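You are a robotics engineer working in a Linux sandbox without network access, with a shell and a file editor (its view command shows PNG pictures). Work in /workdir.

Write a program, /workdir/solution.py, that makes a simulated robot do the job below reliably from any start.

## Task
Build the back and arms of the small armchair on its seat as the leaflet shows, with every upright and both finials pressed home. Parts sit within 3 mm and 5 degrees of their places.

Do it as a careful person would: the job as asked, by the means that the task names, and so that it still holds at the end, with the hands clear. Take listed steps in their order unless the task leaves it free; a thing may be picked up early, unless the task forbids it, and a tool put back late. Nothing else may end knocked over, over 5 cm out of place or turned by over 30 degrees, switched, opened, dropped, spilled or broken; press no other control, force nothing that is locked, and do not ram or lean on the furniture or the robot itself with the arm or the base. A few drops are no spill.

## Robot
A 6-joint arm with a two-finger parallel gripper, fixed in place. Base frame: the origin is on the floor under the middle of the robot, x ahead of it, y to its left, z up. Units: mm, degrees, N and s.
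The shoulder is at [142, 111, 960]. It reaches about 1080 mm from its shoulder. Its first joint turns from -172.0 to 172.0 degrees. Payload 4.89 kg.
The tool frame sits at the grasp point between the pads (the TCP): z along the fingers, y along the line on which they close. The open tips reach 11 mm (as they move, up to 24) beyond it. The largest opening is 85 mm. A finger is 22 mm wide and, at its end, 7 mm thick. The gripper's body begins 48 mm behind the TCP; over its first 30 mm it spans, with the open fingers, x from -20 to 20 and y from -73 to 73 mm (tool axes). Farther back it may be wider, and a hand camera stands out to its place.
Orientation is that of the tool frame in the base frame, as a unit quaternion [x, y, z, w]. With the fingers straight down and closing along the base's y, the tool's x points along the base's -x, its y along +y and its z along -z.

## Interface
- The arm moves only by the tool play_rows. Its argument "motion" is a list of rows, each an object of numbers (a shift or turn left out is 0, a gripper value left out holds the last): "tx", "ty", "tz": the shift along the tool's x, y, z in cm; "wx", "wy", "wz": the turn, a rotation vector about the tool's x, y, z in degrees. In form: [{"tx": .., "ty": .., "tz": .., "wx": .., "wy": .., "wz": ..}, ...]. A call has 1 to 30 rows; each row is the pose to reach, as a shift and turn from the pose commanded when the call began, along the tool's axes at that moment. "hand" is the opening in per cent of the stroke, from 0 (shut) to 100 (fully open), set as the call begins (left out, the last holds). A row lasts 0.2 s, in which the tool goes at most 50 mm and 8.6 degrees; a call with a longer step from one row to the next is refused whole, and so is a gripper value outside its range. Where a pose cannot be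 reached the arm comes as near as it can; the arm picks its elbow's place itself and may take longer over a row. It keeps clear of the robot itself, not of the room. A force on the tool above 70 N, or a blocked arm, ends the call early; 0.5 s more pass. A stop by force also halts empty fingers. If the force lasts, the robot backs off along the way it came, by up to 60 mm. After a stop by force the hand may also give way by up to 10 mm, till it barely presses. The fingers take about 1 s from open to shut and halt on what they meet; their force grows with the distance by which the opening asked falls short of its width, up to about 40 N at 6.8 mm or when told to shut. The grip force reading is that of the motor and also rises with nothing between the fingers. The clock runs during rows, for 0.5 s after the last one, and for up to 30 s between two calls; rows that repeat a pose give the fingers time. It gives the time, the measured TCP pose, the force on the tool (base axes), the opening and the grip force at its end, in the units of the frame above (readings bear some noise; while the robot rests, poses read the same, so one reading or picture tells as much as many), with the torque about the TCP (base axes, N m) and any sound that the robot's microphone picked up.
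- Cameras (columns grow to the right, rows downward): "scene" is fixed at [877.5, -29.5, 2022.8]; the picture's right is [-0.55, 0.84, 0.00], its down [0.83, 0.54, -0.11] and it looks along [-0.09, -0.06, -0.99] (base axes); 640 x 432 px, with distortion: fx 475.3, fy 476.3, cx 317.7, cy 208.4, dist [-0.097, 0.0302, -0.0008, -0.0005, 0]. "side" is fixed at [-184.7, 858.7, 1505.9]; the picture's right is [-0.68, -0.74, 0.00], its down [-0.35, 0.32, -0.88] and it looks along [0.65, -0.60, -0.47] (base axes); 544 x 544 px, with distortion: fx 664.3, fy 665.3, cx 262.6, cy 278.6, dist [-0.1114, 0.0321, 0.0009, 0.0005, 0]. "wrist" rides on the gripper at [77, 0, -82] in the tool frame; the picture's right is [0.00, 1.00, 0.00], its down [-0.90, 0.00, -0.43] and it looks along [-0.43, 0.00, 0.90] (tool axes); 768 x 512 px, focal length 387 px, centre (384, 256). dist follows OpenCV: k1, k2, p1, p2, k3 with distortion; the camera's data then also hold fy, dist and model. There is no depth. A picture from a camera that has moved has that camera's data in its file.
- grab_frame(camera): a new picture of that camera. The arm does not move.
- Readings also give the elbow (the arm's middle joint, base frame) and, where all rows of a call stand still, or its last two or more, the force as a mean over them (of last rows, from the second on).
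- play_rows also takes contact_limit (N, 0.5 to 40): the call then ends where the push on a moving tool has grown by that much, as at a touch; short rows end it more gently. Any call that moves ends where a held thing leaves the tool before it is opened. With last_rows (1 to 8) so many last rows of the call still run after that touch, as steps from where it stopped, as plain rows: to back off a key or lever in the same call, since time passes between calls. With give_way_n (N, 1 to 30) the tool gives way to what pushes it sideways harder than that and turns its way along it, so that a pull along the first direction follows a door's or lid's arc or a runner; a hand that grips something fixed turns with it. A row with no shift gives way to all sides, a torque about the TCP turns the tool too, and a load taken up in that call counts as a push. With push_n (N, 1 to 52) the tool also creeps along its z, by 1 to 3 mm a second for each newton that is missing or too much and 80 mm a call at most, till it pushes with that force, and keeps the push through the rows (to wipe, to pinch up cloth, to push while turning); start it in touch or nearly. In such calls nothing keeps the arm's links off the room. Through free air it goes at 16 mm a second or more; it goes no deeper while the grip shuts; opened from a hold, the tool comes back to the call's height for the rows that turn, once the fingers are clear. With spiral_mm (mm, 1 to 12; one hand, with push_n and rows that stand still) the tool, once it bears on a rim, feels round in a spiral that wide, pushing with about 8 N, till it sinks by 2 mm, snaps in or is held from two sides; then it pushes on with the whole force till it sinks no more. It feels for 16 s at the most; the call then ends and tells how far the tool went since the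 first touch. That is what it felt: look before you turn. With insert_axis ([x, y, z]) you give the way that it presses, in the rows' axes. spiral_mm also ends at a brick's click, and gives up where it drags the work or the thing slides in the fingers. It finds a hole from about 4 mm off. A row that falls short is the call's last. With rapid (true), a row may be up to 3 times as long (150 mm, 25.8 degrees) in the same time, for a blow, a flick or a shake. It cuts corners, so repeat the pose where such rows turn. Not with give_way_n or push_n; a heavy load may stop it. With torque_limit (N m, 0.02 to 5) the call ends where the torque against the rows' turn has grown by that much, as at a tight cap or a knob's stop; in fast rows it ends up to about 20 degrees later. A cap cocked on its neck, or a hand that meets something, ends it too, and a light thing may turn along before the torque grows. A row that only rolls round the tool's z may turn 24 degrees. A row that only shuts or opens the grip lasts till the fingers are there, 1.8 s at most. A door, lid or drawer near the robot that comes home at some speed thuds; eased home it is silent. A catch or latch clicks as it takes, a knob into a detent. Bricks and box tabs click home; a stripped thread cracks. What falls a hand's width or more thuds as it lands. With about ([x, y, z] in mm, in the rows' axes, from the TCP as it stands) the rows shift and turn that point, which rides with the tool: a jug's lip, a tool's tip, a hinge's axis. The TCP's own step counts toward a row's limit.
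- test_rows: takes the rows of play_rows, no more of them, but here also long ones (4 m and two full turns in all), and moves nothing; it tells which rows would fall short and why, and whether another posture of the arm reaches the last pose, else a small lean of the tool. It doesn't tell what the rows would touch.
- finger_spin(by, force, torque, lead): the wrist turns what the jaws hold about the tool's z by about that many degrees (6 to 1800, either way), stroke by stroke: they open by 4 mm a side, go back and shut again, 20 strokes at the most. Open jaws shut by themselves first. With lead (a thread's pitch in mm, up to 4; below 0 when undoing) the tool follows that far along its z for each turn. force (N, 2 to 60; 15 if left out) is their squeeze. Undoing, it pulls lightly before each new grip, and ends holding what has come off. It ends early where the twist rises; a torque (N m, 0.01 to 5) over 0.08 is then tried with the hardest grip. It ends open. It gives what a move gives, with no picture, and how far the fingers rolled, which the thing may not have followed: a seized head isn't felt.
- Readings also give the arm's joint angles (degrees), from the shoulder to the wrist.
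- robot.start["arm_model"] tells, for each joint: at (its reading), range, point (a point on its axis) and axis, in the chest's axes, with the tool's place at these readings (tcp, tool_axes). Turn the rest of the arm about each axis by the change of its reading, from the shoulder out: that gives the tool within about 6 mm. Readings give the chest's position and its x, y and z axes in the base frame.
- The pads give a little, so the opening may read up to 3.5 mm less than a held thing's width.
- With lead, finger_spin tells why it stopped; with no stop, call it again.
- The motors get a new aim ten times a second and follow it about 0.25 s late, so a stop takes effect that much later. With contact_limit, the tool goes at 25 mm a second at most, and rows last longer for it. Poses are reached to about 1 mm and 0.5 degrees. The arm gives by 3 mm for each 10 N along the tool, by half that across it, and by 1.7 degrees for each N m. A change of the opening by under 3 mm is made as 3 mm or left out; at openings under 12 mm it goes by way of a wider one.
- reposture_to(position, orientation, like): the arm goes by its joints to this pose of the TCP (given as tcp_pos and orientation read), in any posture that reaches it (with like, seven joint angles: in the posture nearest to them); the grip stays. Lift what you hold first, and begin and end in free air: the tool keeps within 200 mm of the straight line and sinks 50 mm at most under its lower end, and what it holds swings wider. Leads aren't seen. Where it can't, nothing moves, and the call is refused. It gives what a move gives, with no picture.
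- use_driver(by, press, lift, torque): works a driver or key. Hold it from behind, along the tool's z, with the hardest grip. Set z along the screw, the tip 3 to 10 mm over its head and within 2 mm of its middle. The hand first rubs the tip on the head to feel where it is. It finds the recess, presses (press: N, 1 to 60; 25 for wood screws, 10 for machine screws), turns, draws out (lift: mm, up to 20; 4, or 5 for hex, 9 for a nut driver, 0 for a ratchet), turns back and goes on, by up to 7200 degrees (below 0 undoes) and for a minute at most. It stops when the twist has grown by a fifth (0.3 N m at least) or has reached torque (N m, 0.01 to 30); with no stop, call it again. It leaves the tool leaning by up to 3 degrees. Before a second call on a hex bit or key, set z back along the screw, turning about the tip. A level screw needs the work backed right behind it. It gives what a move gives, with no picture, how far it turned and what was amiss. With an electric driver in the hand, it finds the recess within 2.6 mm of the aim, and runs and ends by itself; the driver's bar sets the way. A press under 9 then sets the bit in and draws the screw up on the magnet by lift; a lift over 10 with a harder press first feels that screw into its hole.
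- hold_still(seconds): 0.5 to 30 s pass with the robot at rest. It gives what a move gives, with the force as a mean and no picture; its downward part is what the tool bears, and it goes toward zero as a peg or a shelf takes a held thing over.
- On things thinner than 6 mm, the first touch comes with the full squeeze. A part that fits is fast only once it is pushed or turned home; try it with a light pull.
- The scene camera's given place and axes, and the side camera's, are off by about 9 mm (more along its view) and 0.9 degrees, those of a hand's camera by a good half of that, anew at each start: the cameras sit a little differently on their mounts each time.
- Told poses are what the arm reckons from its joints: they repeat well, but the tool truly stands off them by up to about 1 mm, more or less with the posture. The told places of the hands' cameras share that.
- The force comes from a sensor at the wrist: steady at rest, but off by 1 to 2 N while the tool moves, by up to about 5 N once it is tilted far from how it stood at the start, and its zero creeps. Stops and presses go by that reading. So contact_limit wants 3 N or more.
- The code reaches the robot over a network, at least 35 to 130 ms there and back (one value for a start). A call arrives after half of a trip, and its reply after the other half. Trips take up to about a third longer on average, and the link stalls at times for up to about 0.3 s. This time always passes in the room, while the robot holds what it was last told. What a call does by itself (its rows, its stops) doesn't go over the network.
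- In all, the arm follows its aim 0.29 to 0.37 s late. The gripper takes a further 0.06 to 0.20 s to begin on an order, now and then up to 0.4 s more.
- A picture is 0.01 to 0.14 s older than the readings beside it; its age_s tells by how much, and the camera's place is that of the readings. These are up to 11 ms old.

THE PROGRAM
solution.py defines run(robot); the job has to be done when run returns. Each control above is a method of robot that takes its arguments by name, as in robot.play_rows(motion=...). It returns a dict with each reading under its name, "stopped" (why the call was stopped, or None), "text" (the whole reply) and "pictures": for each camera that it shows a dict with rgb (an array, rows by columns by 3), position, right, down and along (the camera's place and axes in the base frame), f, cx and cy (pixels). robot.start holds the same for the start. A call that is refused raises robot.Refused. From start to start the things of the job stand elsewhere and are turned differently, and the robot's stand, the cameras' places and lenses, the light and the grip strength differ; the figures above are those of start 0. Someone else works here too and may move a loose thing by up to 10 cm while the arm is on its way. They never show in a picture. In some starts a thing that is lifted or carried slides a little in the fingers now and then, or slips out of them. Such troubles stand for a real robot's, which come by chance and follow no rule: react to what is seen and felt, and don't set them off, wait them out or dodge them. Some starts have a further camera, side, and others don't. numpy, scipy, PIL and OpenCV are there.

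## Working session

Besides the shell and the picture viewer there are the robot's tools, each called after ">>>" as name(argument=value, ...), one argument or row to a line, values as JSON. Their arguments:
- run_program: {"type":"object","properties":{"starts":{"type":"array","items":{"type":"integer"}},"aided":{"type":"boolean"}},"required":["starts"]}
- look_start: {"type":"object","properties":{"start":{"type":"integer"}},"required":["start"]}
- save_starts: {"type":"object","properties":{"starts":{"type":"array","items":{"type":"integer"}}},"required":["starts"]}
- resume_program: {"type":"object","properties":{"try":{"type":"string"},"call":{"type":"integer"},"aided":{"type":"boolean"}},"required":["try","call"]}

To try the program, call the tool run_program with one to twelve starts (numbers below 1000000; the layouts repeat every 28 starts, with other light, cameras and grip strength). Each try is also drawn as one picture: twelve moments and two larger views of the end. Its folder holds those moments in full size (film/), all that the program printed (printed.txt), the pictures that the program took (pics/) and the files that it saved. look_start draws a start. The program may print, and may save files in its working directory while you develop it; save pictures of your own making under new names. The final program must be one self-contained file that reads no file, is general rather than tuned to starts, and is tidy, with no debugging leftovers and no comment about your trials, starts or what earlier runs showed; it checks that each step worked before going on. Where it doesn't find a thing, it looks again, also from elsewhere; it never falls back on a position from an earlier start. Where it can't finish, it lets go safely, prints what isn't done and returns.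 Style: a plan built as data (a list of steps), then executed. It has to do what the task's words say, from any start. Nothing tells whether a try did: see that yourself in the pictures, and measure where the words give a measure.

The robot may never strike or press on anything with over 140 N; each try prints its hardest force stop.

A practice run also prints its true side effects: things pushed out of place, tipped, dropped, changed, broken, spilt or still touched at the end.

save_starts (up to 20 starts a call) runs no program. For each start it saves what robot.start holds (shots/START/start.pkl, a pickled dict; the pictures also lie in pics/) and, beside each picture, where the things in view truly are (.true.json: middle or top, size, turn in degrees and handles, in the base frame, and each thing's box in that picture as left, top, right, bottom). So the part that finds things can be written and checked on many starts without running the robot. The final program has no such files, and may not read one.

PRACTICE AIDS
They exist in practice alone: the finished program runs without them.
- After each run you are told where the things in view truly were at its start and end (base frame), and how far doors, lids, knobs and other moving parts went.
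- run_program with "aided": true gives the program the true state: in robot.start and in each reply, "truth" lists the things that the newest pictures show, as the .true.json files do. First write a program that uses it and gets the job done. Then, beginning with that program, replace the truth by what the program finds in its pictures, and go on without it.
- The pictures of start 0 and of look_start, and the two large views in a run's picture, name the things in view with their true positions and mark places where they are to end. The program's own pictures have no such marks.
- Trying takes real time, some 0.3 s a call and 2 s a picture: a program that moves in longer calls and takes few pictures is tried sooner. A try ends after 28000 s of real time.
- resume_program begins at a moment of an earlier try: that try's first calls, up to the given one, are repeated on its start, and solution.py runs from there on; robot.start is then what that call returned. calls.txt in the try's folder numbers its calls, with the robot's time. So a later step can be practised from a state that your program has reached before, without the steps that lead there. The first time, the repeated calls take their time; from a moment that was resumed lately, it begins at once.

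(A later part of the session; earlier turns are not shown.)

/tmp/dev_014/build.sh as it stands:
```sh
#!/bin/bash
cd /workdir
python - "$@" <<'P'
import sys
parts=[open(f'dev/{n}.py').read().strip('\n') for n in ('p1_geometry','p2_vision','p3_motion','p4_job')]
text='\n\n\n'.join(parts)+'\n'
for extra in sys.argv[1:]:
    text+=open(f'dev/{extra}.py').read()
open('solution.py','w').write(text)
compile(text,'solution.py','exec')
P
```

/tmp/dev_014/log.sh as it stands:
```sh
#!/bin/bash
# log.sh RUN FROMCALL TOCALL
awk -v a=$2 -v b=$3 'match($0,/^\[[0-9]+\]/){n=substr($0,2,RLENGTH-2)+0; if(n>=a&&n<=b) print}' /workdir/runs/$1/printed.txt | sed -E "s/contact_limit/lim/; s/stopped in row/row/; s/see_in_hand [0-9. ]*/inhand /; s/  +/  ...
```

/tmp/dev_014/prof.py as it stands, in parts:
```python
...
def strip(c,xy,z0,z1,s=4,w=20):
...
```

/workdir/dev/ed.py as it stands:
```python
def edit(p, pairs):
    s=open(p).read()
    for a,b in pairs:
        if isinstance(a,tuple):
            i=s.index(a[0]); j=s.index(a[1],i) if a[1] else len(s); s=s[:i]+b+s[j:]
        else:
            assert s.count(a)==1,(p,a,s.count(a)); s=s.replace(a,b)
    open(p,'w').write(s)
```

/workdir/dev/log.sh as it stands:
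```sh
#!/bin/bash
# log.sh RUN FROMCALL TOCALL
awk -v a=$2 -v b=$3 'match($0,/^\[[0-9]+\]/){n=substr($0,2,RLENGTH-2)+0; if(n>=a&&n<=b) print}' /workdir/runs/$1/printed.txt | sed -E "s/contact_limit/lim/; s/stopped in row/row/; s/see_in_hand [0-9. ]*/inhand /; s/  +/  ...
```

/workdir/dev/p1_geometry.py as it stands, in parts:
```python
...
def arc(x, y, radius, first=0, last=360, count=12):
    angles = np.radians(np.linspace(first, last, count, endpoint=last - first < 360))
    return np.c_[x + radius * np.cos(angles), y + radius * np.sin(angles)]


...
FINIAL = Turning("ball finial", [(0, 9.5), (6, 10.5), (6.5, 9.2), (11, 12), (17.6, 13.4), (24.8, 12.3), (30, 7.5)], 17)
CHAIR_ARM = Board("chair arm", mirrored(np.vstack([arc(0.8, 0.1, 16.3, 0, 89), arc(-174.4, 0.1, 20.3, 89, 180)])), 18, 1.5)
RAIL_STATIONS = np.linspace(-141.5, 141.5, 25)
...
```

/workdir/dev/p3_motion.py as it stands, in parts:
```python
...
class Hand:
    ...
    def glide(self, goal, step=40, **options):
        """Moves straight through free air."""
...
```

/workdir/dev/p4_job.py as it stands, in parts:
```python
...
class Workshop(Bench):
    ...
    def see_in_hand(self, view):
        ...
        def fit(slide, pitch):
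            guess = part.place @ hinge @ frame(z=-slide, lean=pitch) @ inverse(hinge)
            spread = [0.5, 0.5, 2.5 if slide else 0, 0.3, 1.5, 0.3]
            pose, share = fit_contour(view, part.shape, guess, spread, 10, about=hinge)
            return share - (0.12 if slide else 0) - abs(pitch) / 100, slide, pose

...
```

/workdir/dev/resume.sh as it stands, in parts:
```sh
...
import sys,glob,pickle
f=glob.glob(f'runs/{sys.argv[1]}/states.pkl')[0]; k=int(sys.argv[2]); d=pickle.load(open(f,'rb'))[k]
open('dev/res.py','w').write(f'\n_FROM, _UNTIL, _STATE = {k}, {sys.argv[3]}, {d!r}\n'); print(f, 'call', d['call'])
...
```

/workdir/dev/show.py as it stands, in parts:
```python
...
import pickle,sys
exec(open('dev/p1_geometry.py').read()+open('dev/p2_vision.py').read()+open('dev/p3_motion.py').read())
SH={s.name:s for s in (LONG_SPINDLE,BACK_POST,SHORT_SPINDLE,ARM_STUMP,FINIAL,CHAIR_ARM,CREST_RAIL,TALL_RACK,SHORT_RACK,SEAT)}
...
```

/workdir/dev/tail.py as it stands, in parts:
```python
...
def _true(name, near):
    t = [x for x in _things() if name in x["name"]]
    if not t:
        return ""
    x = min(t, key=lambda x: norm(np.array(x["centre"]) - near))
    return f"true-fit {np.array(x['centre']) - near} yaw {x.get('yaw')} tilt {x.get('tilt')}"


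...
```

View /workdir/pics/show.png

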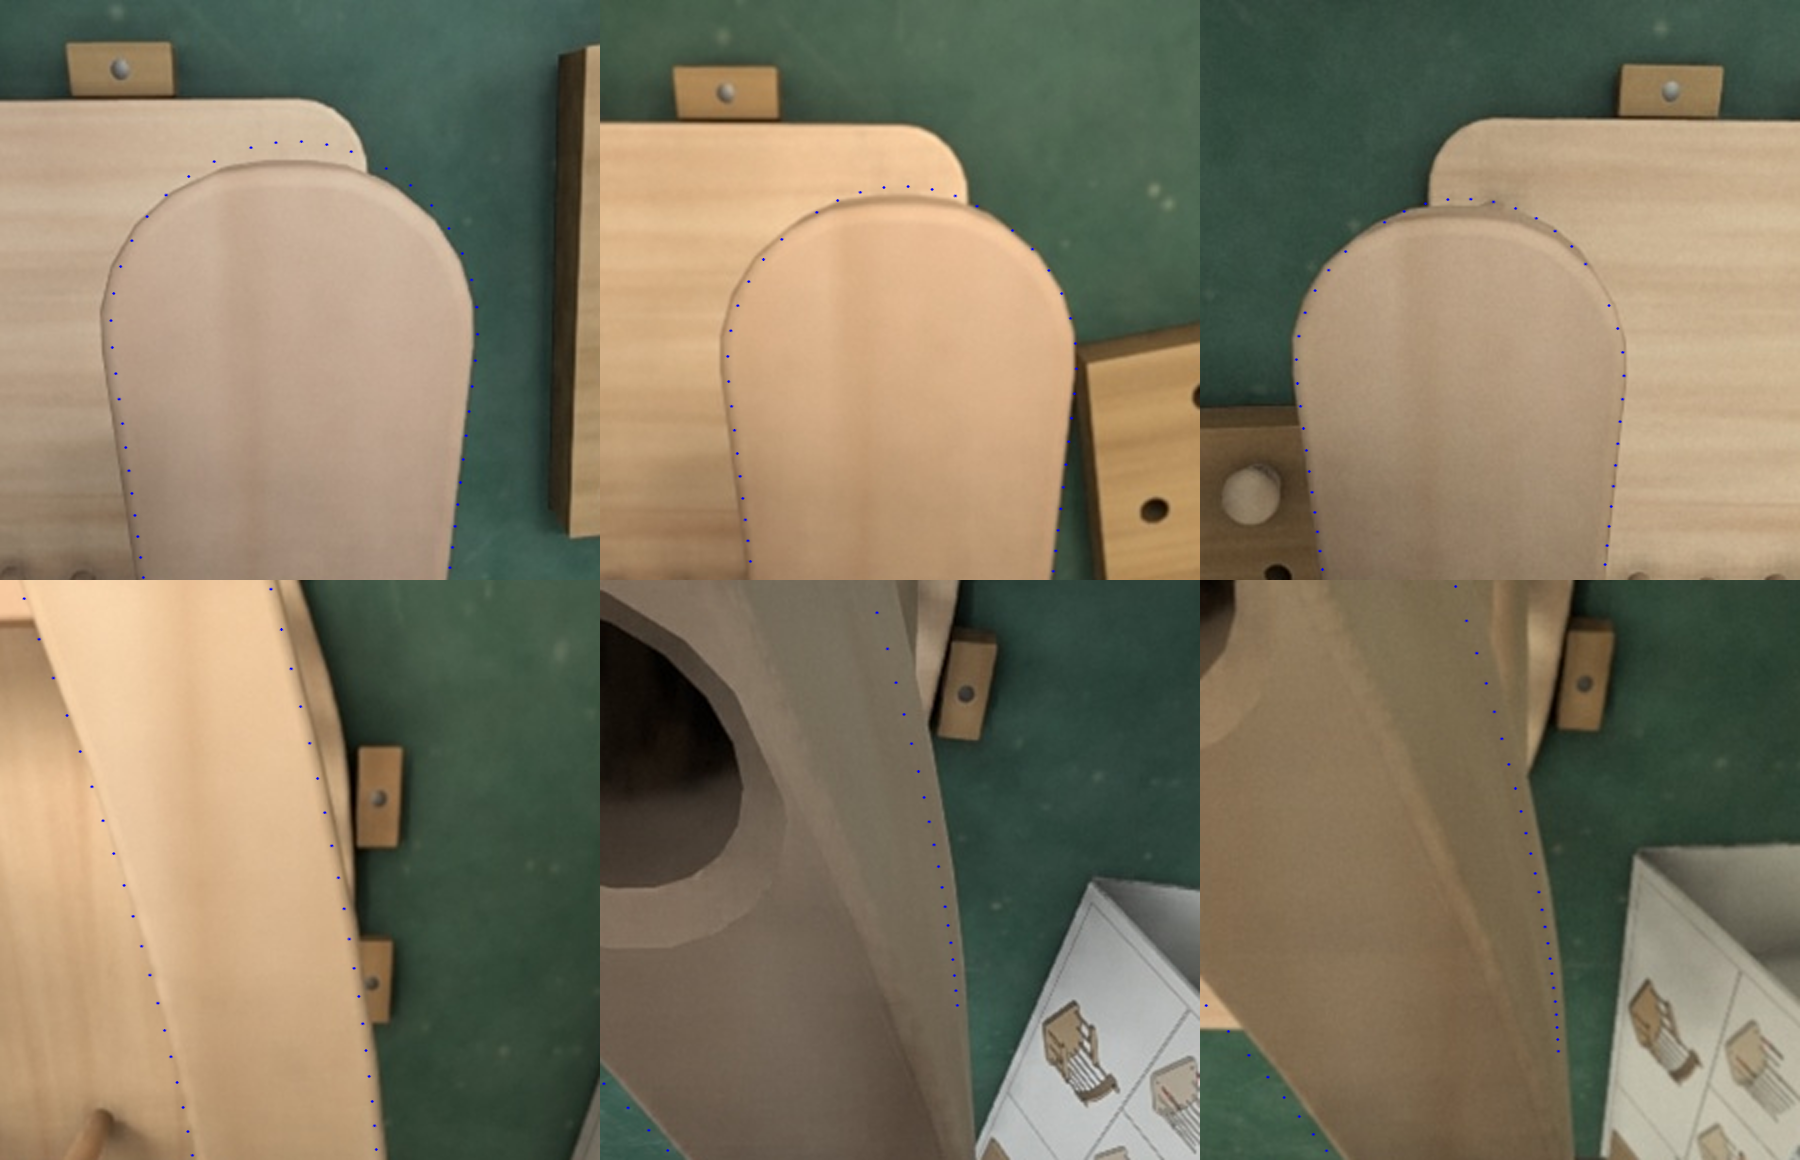

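```bash
cd /workdir; python - <<'E'
import sys; sys.path.insert(0,'dev')
from ed import edit
edit('dev/p4_job.py',[('spread = [0.5, 0.5, 2.5 if slide','spread = [2 if part.shape is CHAIR_ARM else 0.5, 0.5, 2.5 if slide')])
edit('dev/p1_geometry.py',[('arc(-174.4, 0.1, 20.3','arc(-174.1, 0.1, 20.3')])
E
dev/build.sh tail; cat > dev/steps.py <<'E'
"""steps.py GLOB : one line per step"""
import sys,glob,re
for d in sorted(glob.glob(f'runs/{sys.argv[1]}'),key=lambda d:(d[:8],int(d.split('start')[1]))):
    out=[]; snap=0
    for l in open(d+'/printed.txt'):
        if m:=re.search(r'=== step (\d+)',l): out.append(f'|{m[1]}:')
        elif m:=re.search(r'\] left (\S+)',l): out.append(f'{float(m[1]):.0f}')
        elif 'TROUBLE' in l: out.append('<'+l.split()[0]+' '+l.split('TROUBLE the')[-1].split(' in ')[0].strip()[:50]+'>')
        elif 'shift<touch_off' in l: out.append('TO')
        elif 'set_gap<tamp' in l: out.append('T')
        elif 'shift<put_down' in l: out.append('PUT')
        elif 'set_gap<drag' in l: out.append('DRAG')
        elif re.search(r'\]\s+glide.* gap',l): out.append('!'+l.split()[0]+'gap'+l.split('gap ')[1].split()[0])
        elif l.startswith(('Stopped','Traceback','The arm')): out.append(l[:60])
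        if re.search(r'gap .* snap',l): out.append('*')
    s=' '.join(out).replace(': ',':').replace(' *','*').replace(' |','|')
    print(d[5:],re.sub(r'\|(\d+):[3-5]\*(?=\||$)','.',s))
E
```

```text
(no output)
```

>>> run_program(
  starts=[3],
  aided=true,
)

```text
start 3: the program ran to its end; ended at 1286 s after 547 calls; force stops 0; side effects: none; picture: runs/016_start3/film.png
truly, at the start (base frame, mm): chair arm middle [762.0, -448.0, 749.0], turned -101.0 degrees; chair arm middle [726.0, -608.0, 749.0], turned -71.0 degrees; curved crest rail middle [739.0, 421.0, 761.0], turned -29.0 degrees; back post middle [814.0, 276.0, 883.0], turned -79.0 degrees; back post middle [825.0, 221.0, 883.0], turned -79.0 degrees; long spindle middle [759.0, 265.0, 863.0], turned -79.0 degrees; long spindle middle [770.0, 210.0, 863.0], turned -79.0 degrees; long spindle middle [704.0, 254.0, 863.0], turned -79.0 degrees; long spindle middle [715.0, 199.0, 863.0], turned -79.0 degrees; long spindle middle [655.0, 216.0, 863.0], turned -79.0 degrees; arm stump middle [820.0, -261.0, 814.0], turned -76.0 degrees; arm stump middle [834.0, -316.0, 814.0], turned -76.0 degrees; short spindle middle [766.0, -275.0, 814.0], turned -76.0 degrees; short spindle middle [779.0, -329.0, 814.0], turned -76.0 degrees; ball finial middle [712.0, -288.0, 791.0], turned -76.0 degrees; ball finial middle [725.0, -342.0, 791.0], turned -76.0 degrees
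truly, at the end (base frame, mm): chair arm middle [659.0, -170.0, 876.0], turned -90.0 degrees; chair arm middle [660.0, 70.0, 876.0], turned -90.0 degrees; curved crest rail middle [756.0, -50.0, 983.0], turned -90.0 degrees; back post middle [748.0, 70.0, 882.0], turned -139.0 degrees; back post middle [748.0, -170.0, 882.0], turned -64.0 degrees; long spindle middle [764.0, 26.0, 861.0], turned -172.0 degrees; long spindle middle [764.0, -126.0, 861.0], turned -40.0 degrees; long spindle middle [772.0, -12.0, 862.0], turned -111.0 degrees; long spindle middle [772.0, -88.0, 861.0], turned -34.0 degrees; long spindle middle [774.0, -50.0, 861.0], turned -103.0 degrees; arm stump middle [582.0, -170.0, 812.0], turned -95.0 degrees; arm stump middle [582.0, 70.0, 812.0], turned -66.0 degrees; short spindle middle [665.0, -170.0, 812.0], turned -71.0 degrees; short spindle middle [665.0, 70.0, 812.0], turned -45.0 degrees; ball finial middle [748.0, -170.0, 1020.0], turned -76.0 degrees; ball finial middle [748.0, 70.0, 1020.0], turned -42.0 degrees
<press_in  [ 741.3   69.1 1032.9] F [-0.2  2.8 17.3] M0.12 gap 26.5 34.6  snap 
[543]    shift<relax<press  [ 741.5   69.  1033. ] F [0.3 1.7 4. ] M0.12 gap 26.5 34.7   
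[544]    shift<relax<press  [ 741.5   69.  1033. ] F [0.3 1.6 2.5] M0.18 gap 26.5 34.7   
[545]    set_gap<let_go<press_in {'hand': 44.7} [ 741.5   69.  1033. ] F [-0.1  1.7  0.6] M0.23 gap 38.4 0.0   
                                                                                                                                                                                                                                                                                                                                                                                                                                                                                                                                                                                                                                                                                                                                                                                                                                                                                                                                                                                                                                                                                                                                                                                                                                                                                                                                                                                                                                                                                                                                                                                                                                                                                                                                                                                                                                                                                                                                                                                                                                                                                                                                                                                    .
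calls 547 real 814 cpu 35
```

```bash
cd /workdir; python dev/steps.py '016_*'; grep -E "joint|inhand|see_in|confirm|thread " runs/016_start3/printed.txt | grep -v "set_gap\|shift<" | sed -E 's/fit#[0-9]+ //; s/ +/ /g; s/ yaw [-0-9.]+//g; s/see_in_hand [0-9. ]*/ih /; s/moved//; s/true-fit/t/; s/\[[0-9]+\] //' | awk '/^joint/{printf " %s",$0;next}{printf "\n%s",$0}' | tail -32 | cut -c1-140; echo; grep -E "feel_down" runs/016_start3/printed.txt | grep -o "M[0-9.]*" | tr '\n' ' '
```

```text
016_start3 |0:|1:.|3:11*...|7:11*|8:10*|9:10*|10:11*|11:11*|12:12 11*|13:0|14:0|15:0|16:0*|17:0*

confirm long spindle  [-0.1 -0. 0. 0. 0. 0. ] share 0.94 t [0.4 0.6 0. ] tilt 0 joint [-0.4 0.2]
confirm long spindle  [0.2 0.1 0. 0. 0. 0. ] share 0.89 t [-0.3 0.1 0. ] tilt 0 joint [-0.3 -0.4]
confirm long spindle  [-0.2 0.2 0. 0. 0. -0. ] share 0.94 t [0.3 0.2 0. ] tilt 0 joint [-0.1 0.1]
confirm long spindle  [0.1 0.1 0. 0. 0. 0. ] share 0.81 t [-0.2 0. 0. ] tilt 0 joint [-0.3 -0.4]
confirm long spindle  [ 0.2 0.1 0. 0. 0. -0. ] share 0.91 t [-0. 0.2 0. ] tilt 0 joint [0.1 0.6]
confirm back post  [0.5 0.3 0. 0. 0. 0. ] share 1.00 t [-0.3 -0.1 -0.5] tilt 0 joint [-0.4 0. ]
confirm back post  [ 0.4 0.2 0. 0. 0. -0. ] share 0.95 t [-0.1 0.2 -0.5] tilt 0 joint [0. 0.5]
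confirm short spindle  [ 0.1 0.5 0. 0. 0. -0. ] share 0.90 t [0.1 0.1 0. ] tilt 0 joint [-0.5 0.5]
confirm short spindle  [-0.1 0.1 0. 0. 0. -0. ] share 0.93 t [0.1 0.5 0. ] tilt 0 joint [-0.1 0.1]
confirm arm stump  [-0.3 0. 0. 0. 0. 0. ] share 0.91 t [0.5 0.7 0. ] tilt 0 joint [-0.5 0.7]
confirm arm stump  [0.1 0.3 0. 0. 0. 0. ] share 0.88 t [0.6 0. 0. ] tilt 0 joint [0.1 0.4] joint [0. 0.6]
confirm chair arm  [-0.7 0. 0. 0. 0. -0. ] share 0.93 t [1.8 0.3 0. ] tilt 0
see_joint back post  [ 0. -0. 0. 0. 0. 0.] share 0.00 t [0.1 0.7 0.5] tilt 0 joint [0. 0.]
thread chair arm  [-0. -0.3 0. 0. 0. -0.1] share 0.86 t [0.8 0.9 0. ] tilt 0
confirm chair arm  [-0.4 -0. 0. 0. 0. 0. ] share 0.91 t [1.1 1. 0. ] tilt 0
see_joint back post  [0. 0. 0. 0. 0. 0.] share 0.00 t [0.4 0.7 0.5] tilt 0 joint [0. 0.]
thread chair arm  [ 0.1 0.7 0. 0. 0. -0.2] share 0.95 t [ 1. -0.3 0. ] tilt 0
confirm crest rail  [-0.1 0.2 0. 0. 0. -0. ] share 1.00 t [-0.3 -0.2 0. ] tilt 0
see_joint back post  [2. 0.4 0. 0. 0. 0. ] share 1.00 t [-0.6 0.3 0.5] tilt 0 joint [2. 0.4]
thread crest rail  [ 1.9 -0.6 0. 0. 0. 0.3] share 0.99 t [-0.7 0.2 0. ] tilt 1
confirm ball finial  [-1.7 0.2 0. 0. 0. -0. ] share 0.90 t [2.3 0. 0. ] tilt 0
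see_joint back post  [ 0.5 -0. 0. 0. 0. 0. ] share 0.91 t [ 0.6 -0.3 0.5] tilt 1 joint [ 0.5 -0. ]
confirm ball finial  [-1.5 0.6 0. 0. 0. 0. ] share 0.97 t [1.5 0.1 0. ] tilt 0
see_joint back post  [ 0.1 -0.5 0. 0. 0. 0. ] share 0.87 t [1.3 1.2 0.5] tilt 0 joint [ 0.1 -0.5]

M0.39 M0.37 M0.11 M0.33 M0.37 M0.17 M0.09 M0.31 M0.26 M0.12 M0.27 M0.32 M0.21 M0.33 M0.38 M0.18 M0.25 M0.22 M0.14 M0.20 M0.21 M0.12 M0.13 M0.24 M0.13 M0.22 M0.16 M0.11 M0.14 M0.26 M0.26 M0.19 M0.30 
```

```bash
cd /workdir; n=$(grep "=== step 12 " runs/016_start3/printed.txt | sed -E 's/\[([0-9]+)\].*/\1/'); dev/log.sh 016_start3 $((n+10)) $((n+50)) 150 | cut -c1-140 | grep -v "press\b"; n=$(grep "=== step 15 " runs/016_start3/printed.txt | sed -E 's/\[([0-9]+)\].*/\1/'); dev/log.sh 016_start3 $((n+6)) $((n+22)) 150; grep -E "feel_down" runs/016_start3/printed.txt | tail -4 | cut -c1-130
```

```text
[373] fit#61 confirm arm stump moved [0.1 0.3 0. 0. 0. 0.] share 0.88 yaw -22.2 true-fit [0.6 0. 0.] yaw -76.0 tilt 0
[377] set_gap<take<fetch hand: 0.0 [827.9 -314.7 853.6] F [0.3 2.7 0.8] M0.30 gap 18.5 35.1 
[378] shift<take<fetch lim: 7 [828.1 -314.6 899.2] F [-0.4 2.5 -0.2] M0.30 gap 18.5 34.8 
[384] fit#62 fit arm stump moved [0.2 -0.1 0. -0. -0.1 -0.] share 0.94 yaw -12.7 true-fit [0.1 0.7 0.1] yaw -66.0 tilt 0
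[384] joint [0.1 0.4]
[388] shift<feel_down<_feel2 lim: 5 [576.1 70.8 863.2] F [-0.7 2.4 5.4] M0.38 gap 18.5 35.2 row 15: touch 
[388] left 11.6
[389] shift<enter [576. 70.8 886.9] F [0.1 2.8 -0.8] M0.31 gap 18.5 34.8 
[392] fit#63 fit arm stump moved [-0.5 0.1 0. -0. 0.3 0.] share 0.93 yaw -12.3 true-fit [0.8 0.1 -0.1] yaw -66.0 tilt 0
[392] joint [0. 0.6]
[396] shift<feel_down<_feel2 lim: 5 [576.3 70.6 862.3] F [-0.3 2.7 4.2] M0.18 gap 18.5 34.9 
[396] left 10.7
[402] set_gap<let_go hand: 32.9 [576.7 70.6 853.7] F [-0.1 2.6 -0.5] M0.28 gap 27.5 0.0 
[403] === step 13 put on chair arm t=914
[409] fit#64 locate 0.99 0.60 chair arm moved [0.3 -0.1 0. 0. 0. 0.] share 0.99 yaw -10.9 true-fit [1.1 0.4 0.] yaw -101.0 tilt 0
[410] set_gap<take<fetch hand: 60.0 [712. -382.1 981.] F [0.4 2.2 1.6] M0.27 gap 50.8 0.1 
[470] set_gap<take<fetch hand: 0.0 [748.5 436.9 775.8] F [0.5 -0.2 1.2] M0.08 gap 20.8 34.7 
[471] shift<take<fetch lim: 7 [748. 437.4 820.2] F [0.9 -0.1 -1.1] M0.16 gap 20.8 34.6 
[477] fit#126 fit crest rail moved [0.4 -0.5 0. -1.1 0. -0.] share 0.92 yaw 0.1 true-fit [-0.2 0.3 0.] yaw -90.0 tilt 0
[477] fit#127 see_joint back post moved [2. 0.4 0. 0. 0. 0.] share 1.00 yaw 0.1 true-fit [-0.6 0.3 0.5] yaw -139.0 tilt 0
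[477] joint [2. 0.4]
[479] shift<feel_down<_feel2 lim: 5 [774.9 -51.3 1046.] F [0.8 0.1 -0.4] M0.16 gap 20.8 35.0 
[480] shift<feel_down<_feel2 lim: 5 [775.5 -51.3 1007.1] F [0.2 0.2 0.4] M0.11 gap 20.8 34.9 
[481] shift<feel_down<_feel2 lim: 5 [775.1 -51.6 998.2] F [0.7 -0.3 1.7] M0.14 gap 20.8 34.9 row 9: touch 
[481] left 0.3
[482] set_gap<let_go hand: 37.6 [775.5 -50.7 998.3] F [0.6 -0.3 1.1] M0.10 gap 32.3 0.0 
[484] fit#128 thread crest rail moved [1.9 -0.6 0. 0. 0. 0.3] share 0.99 yaw 0.3 true-fit [-0.7 0.2 0.] yaw -90.0 tilt 1
[484] === step 16 press on finial t=1144
[510]    shift<feel_down<_feel2 {'contact_limit': 5} [ 740.7 -168.6 1039.1] F [-0.1  2.   0.1] M0.26 gap 26.9 34.7   
[511]    shift<feel_down<_feel2 {'contact_limit': 5} [ 740.4 -168.8 1034. ] F [0.1 1.8 1.4] M0.26 gap 26.9 33.8 stopped in row 7: 
[537]    shift<feel_down<_feel2 {'contact_limit': 5} [ 742.    68.3 1039.8] F [-0.4  1.4  0.5] M0.19 gap 26.5 34.6   
[538]    shift<feel_down<_feel2 {'contact_limit': 5} [ 741.7   68.6 1034. ] F [-0.3  2.3  0.7] M0.30 gap 26.5 35.2 stopped in row 
```

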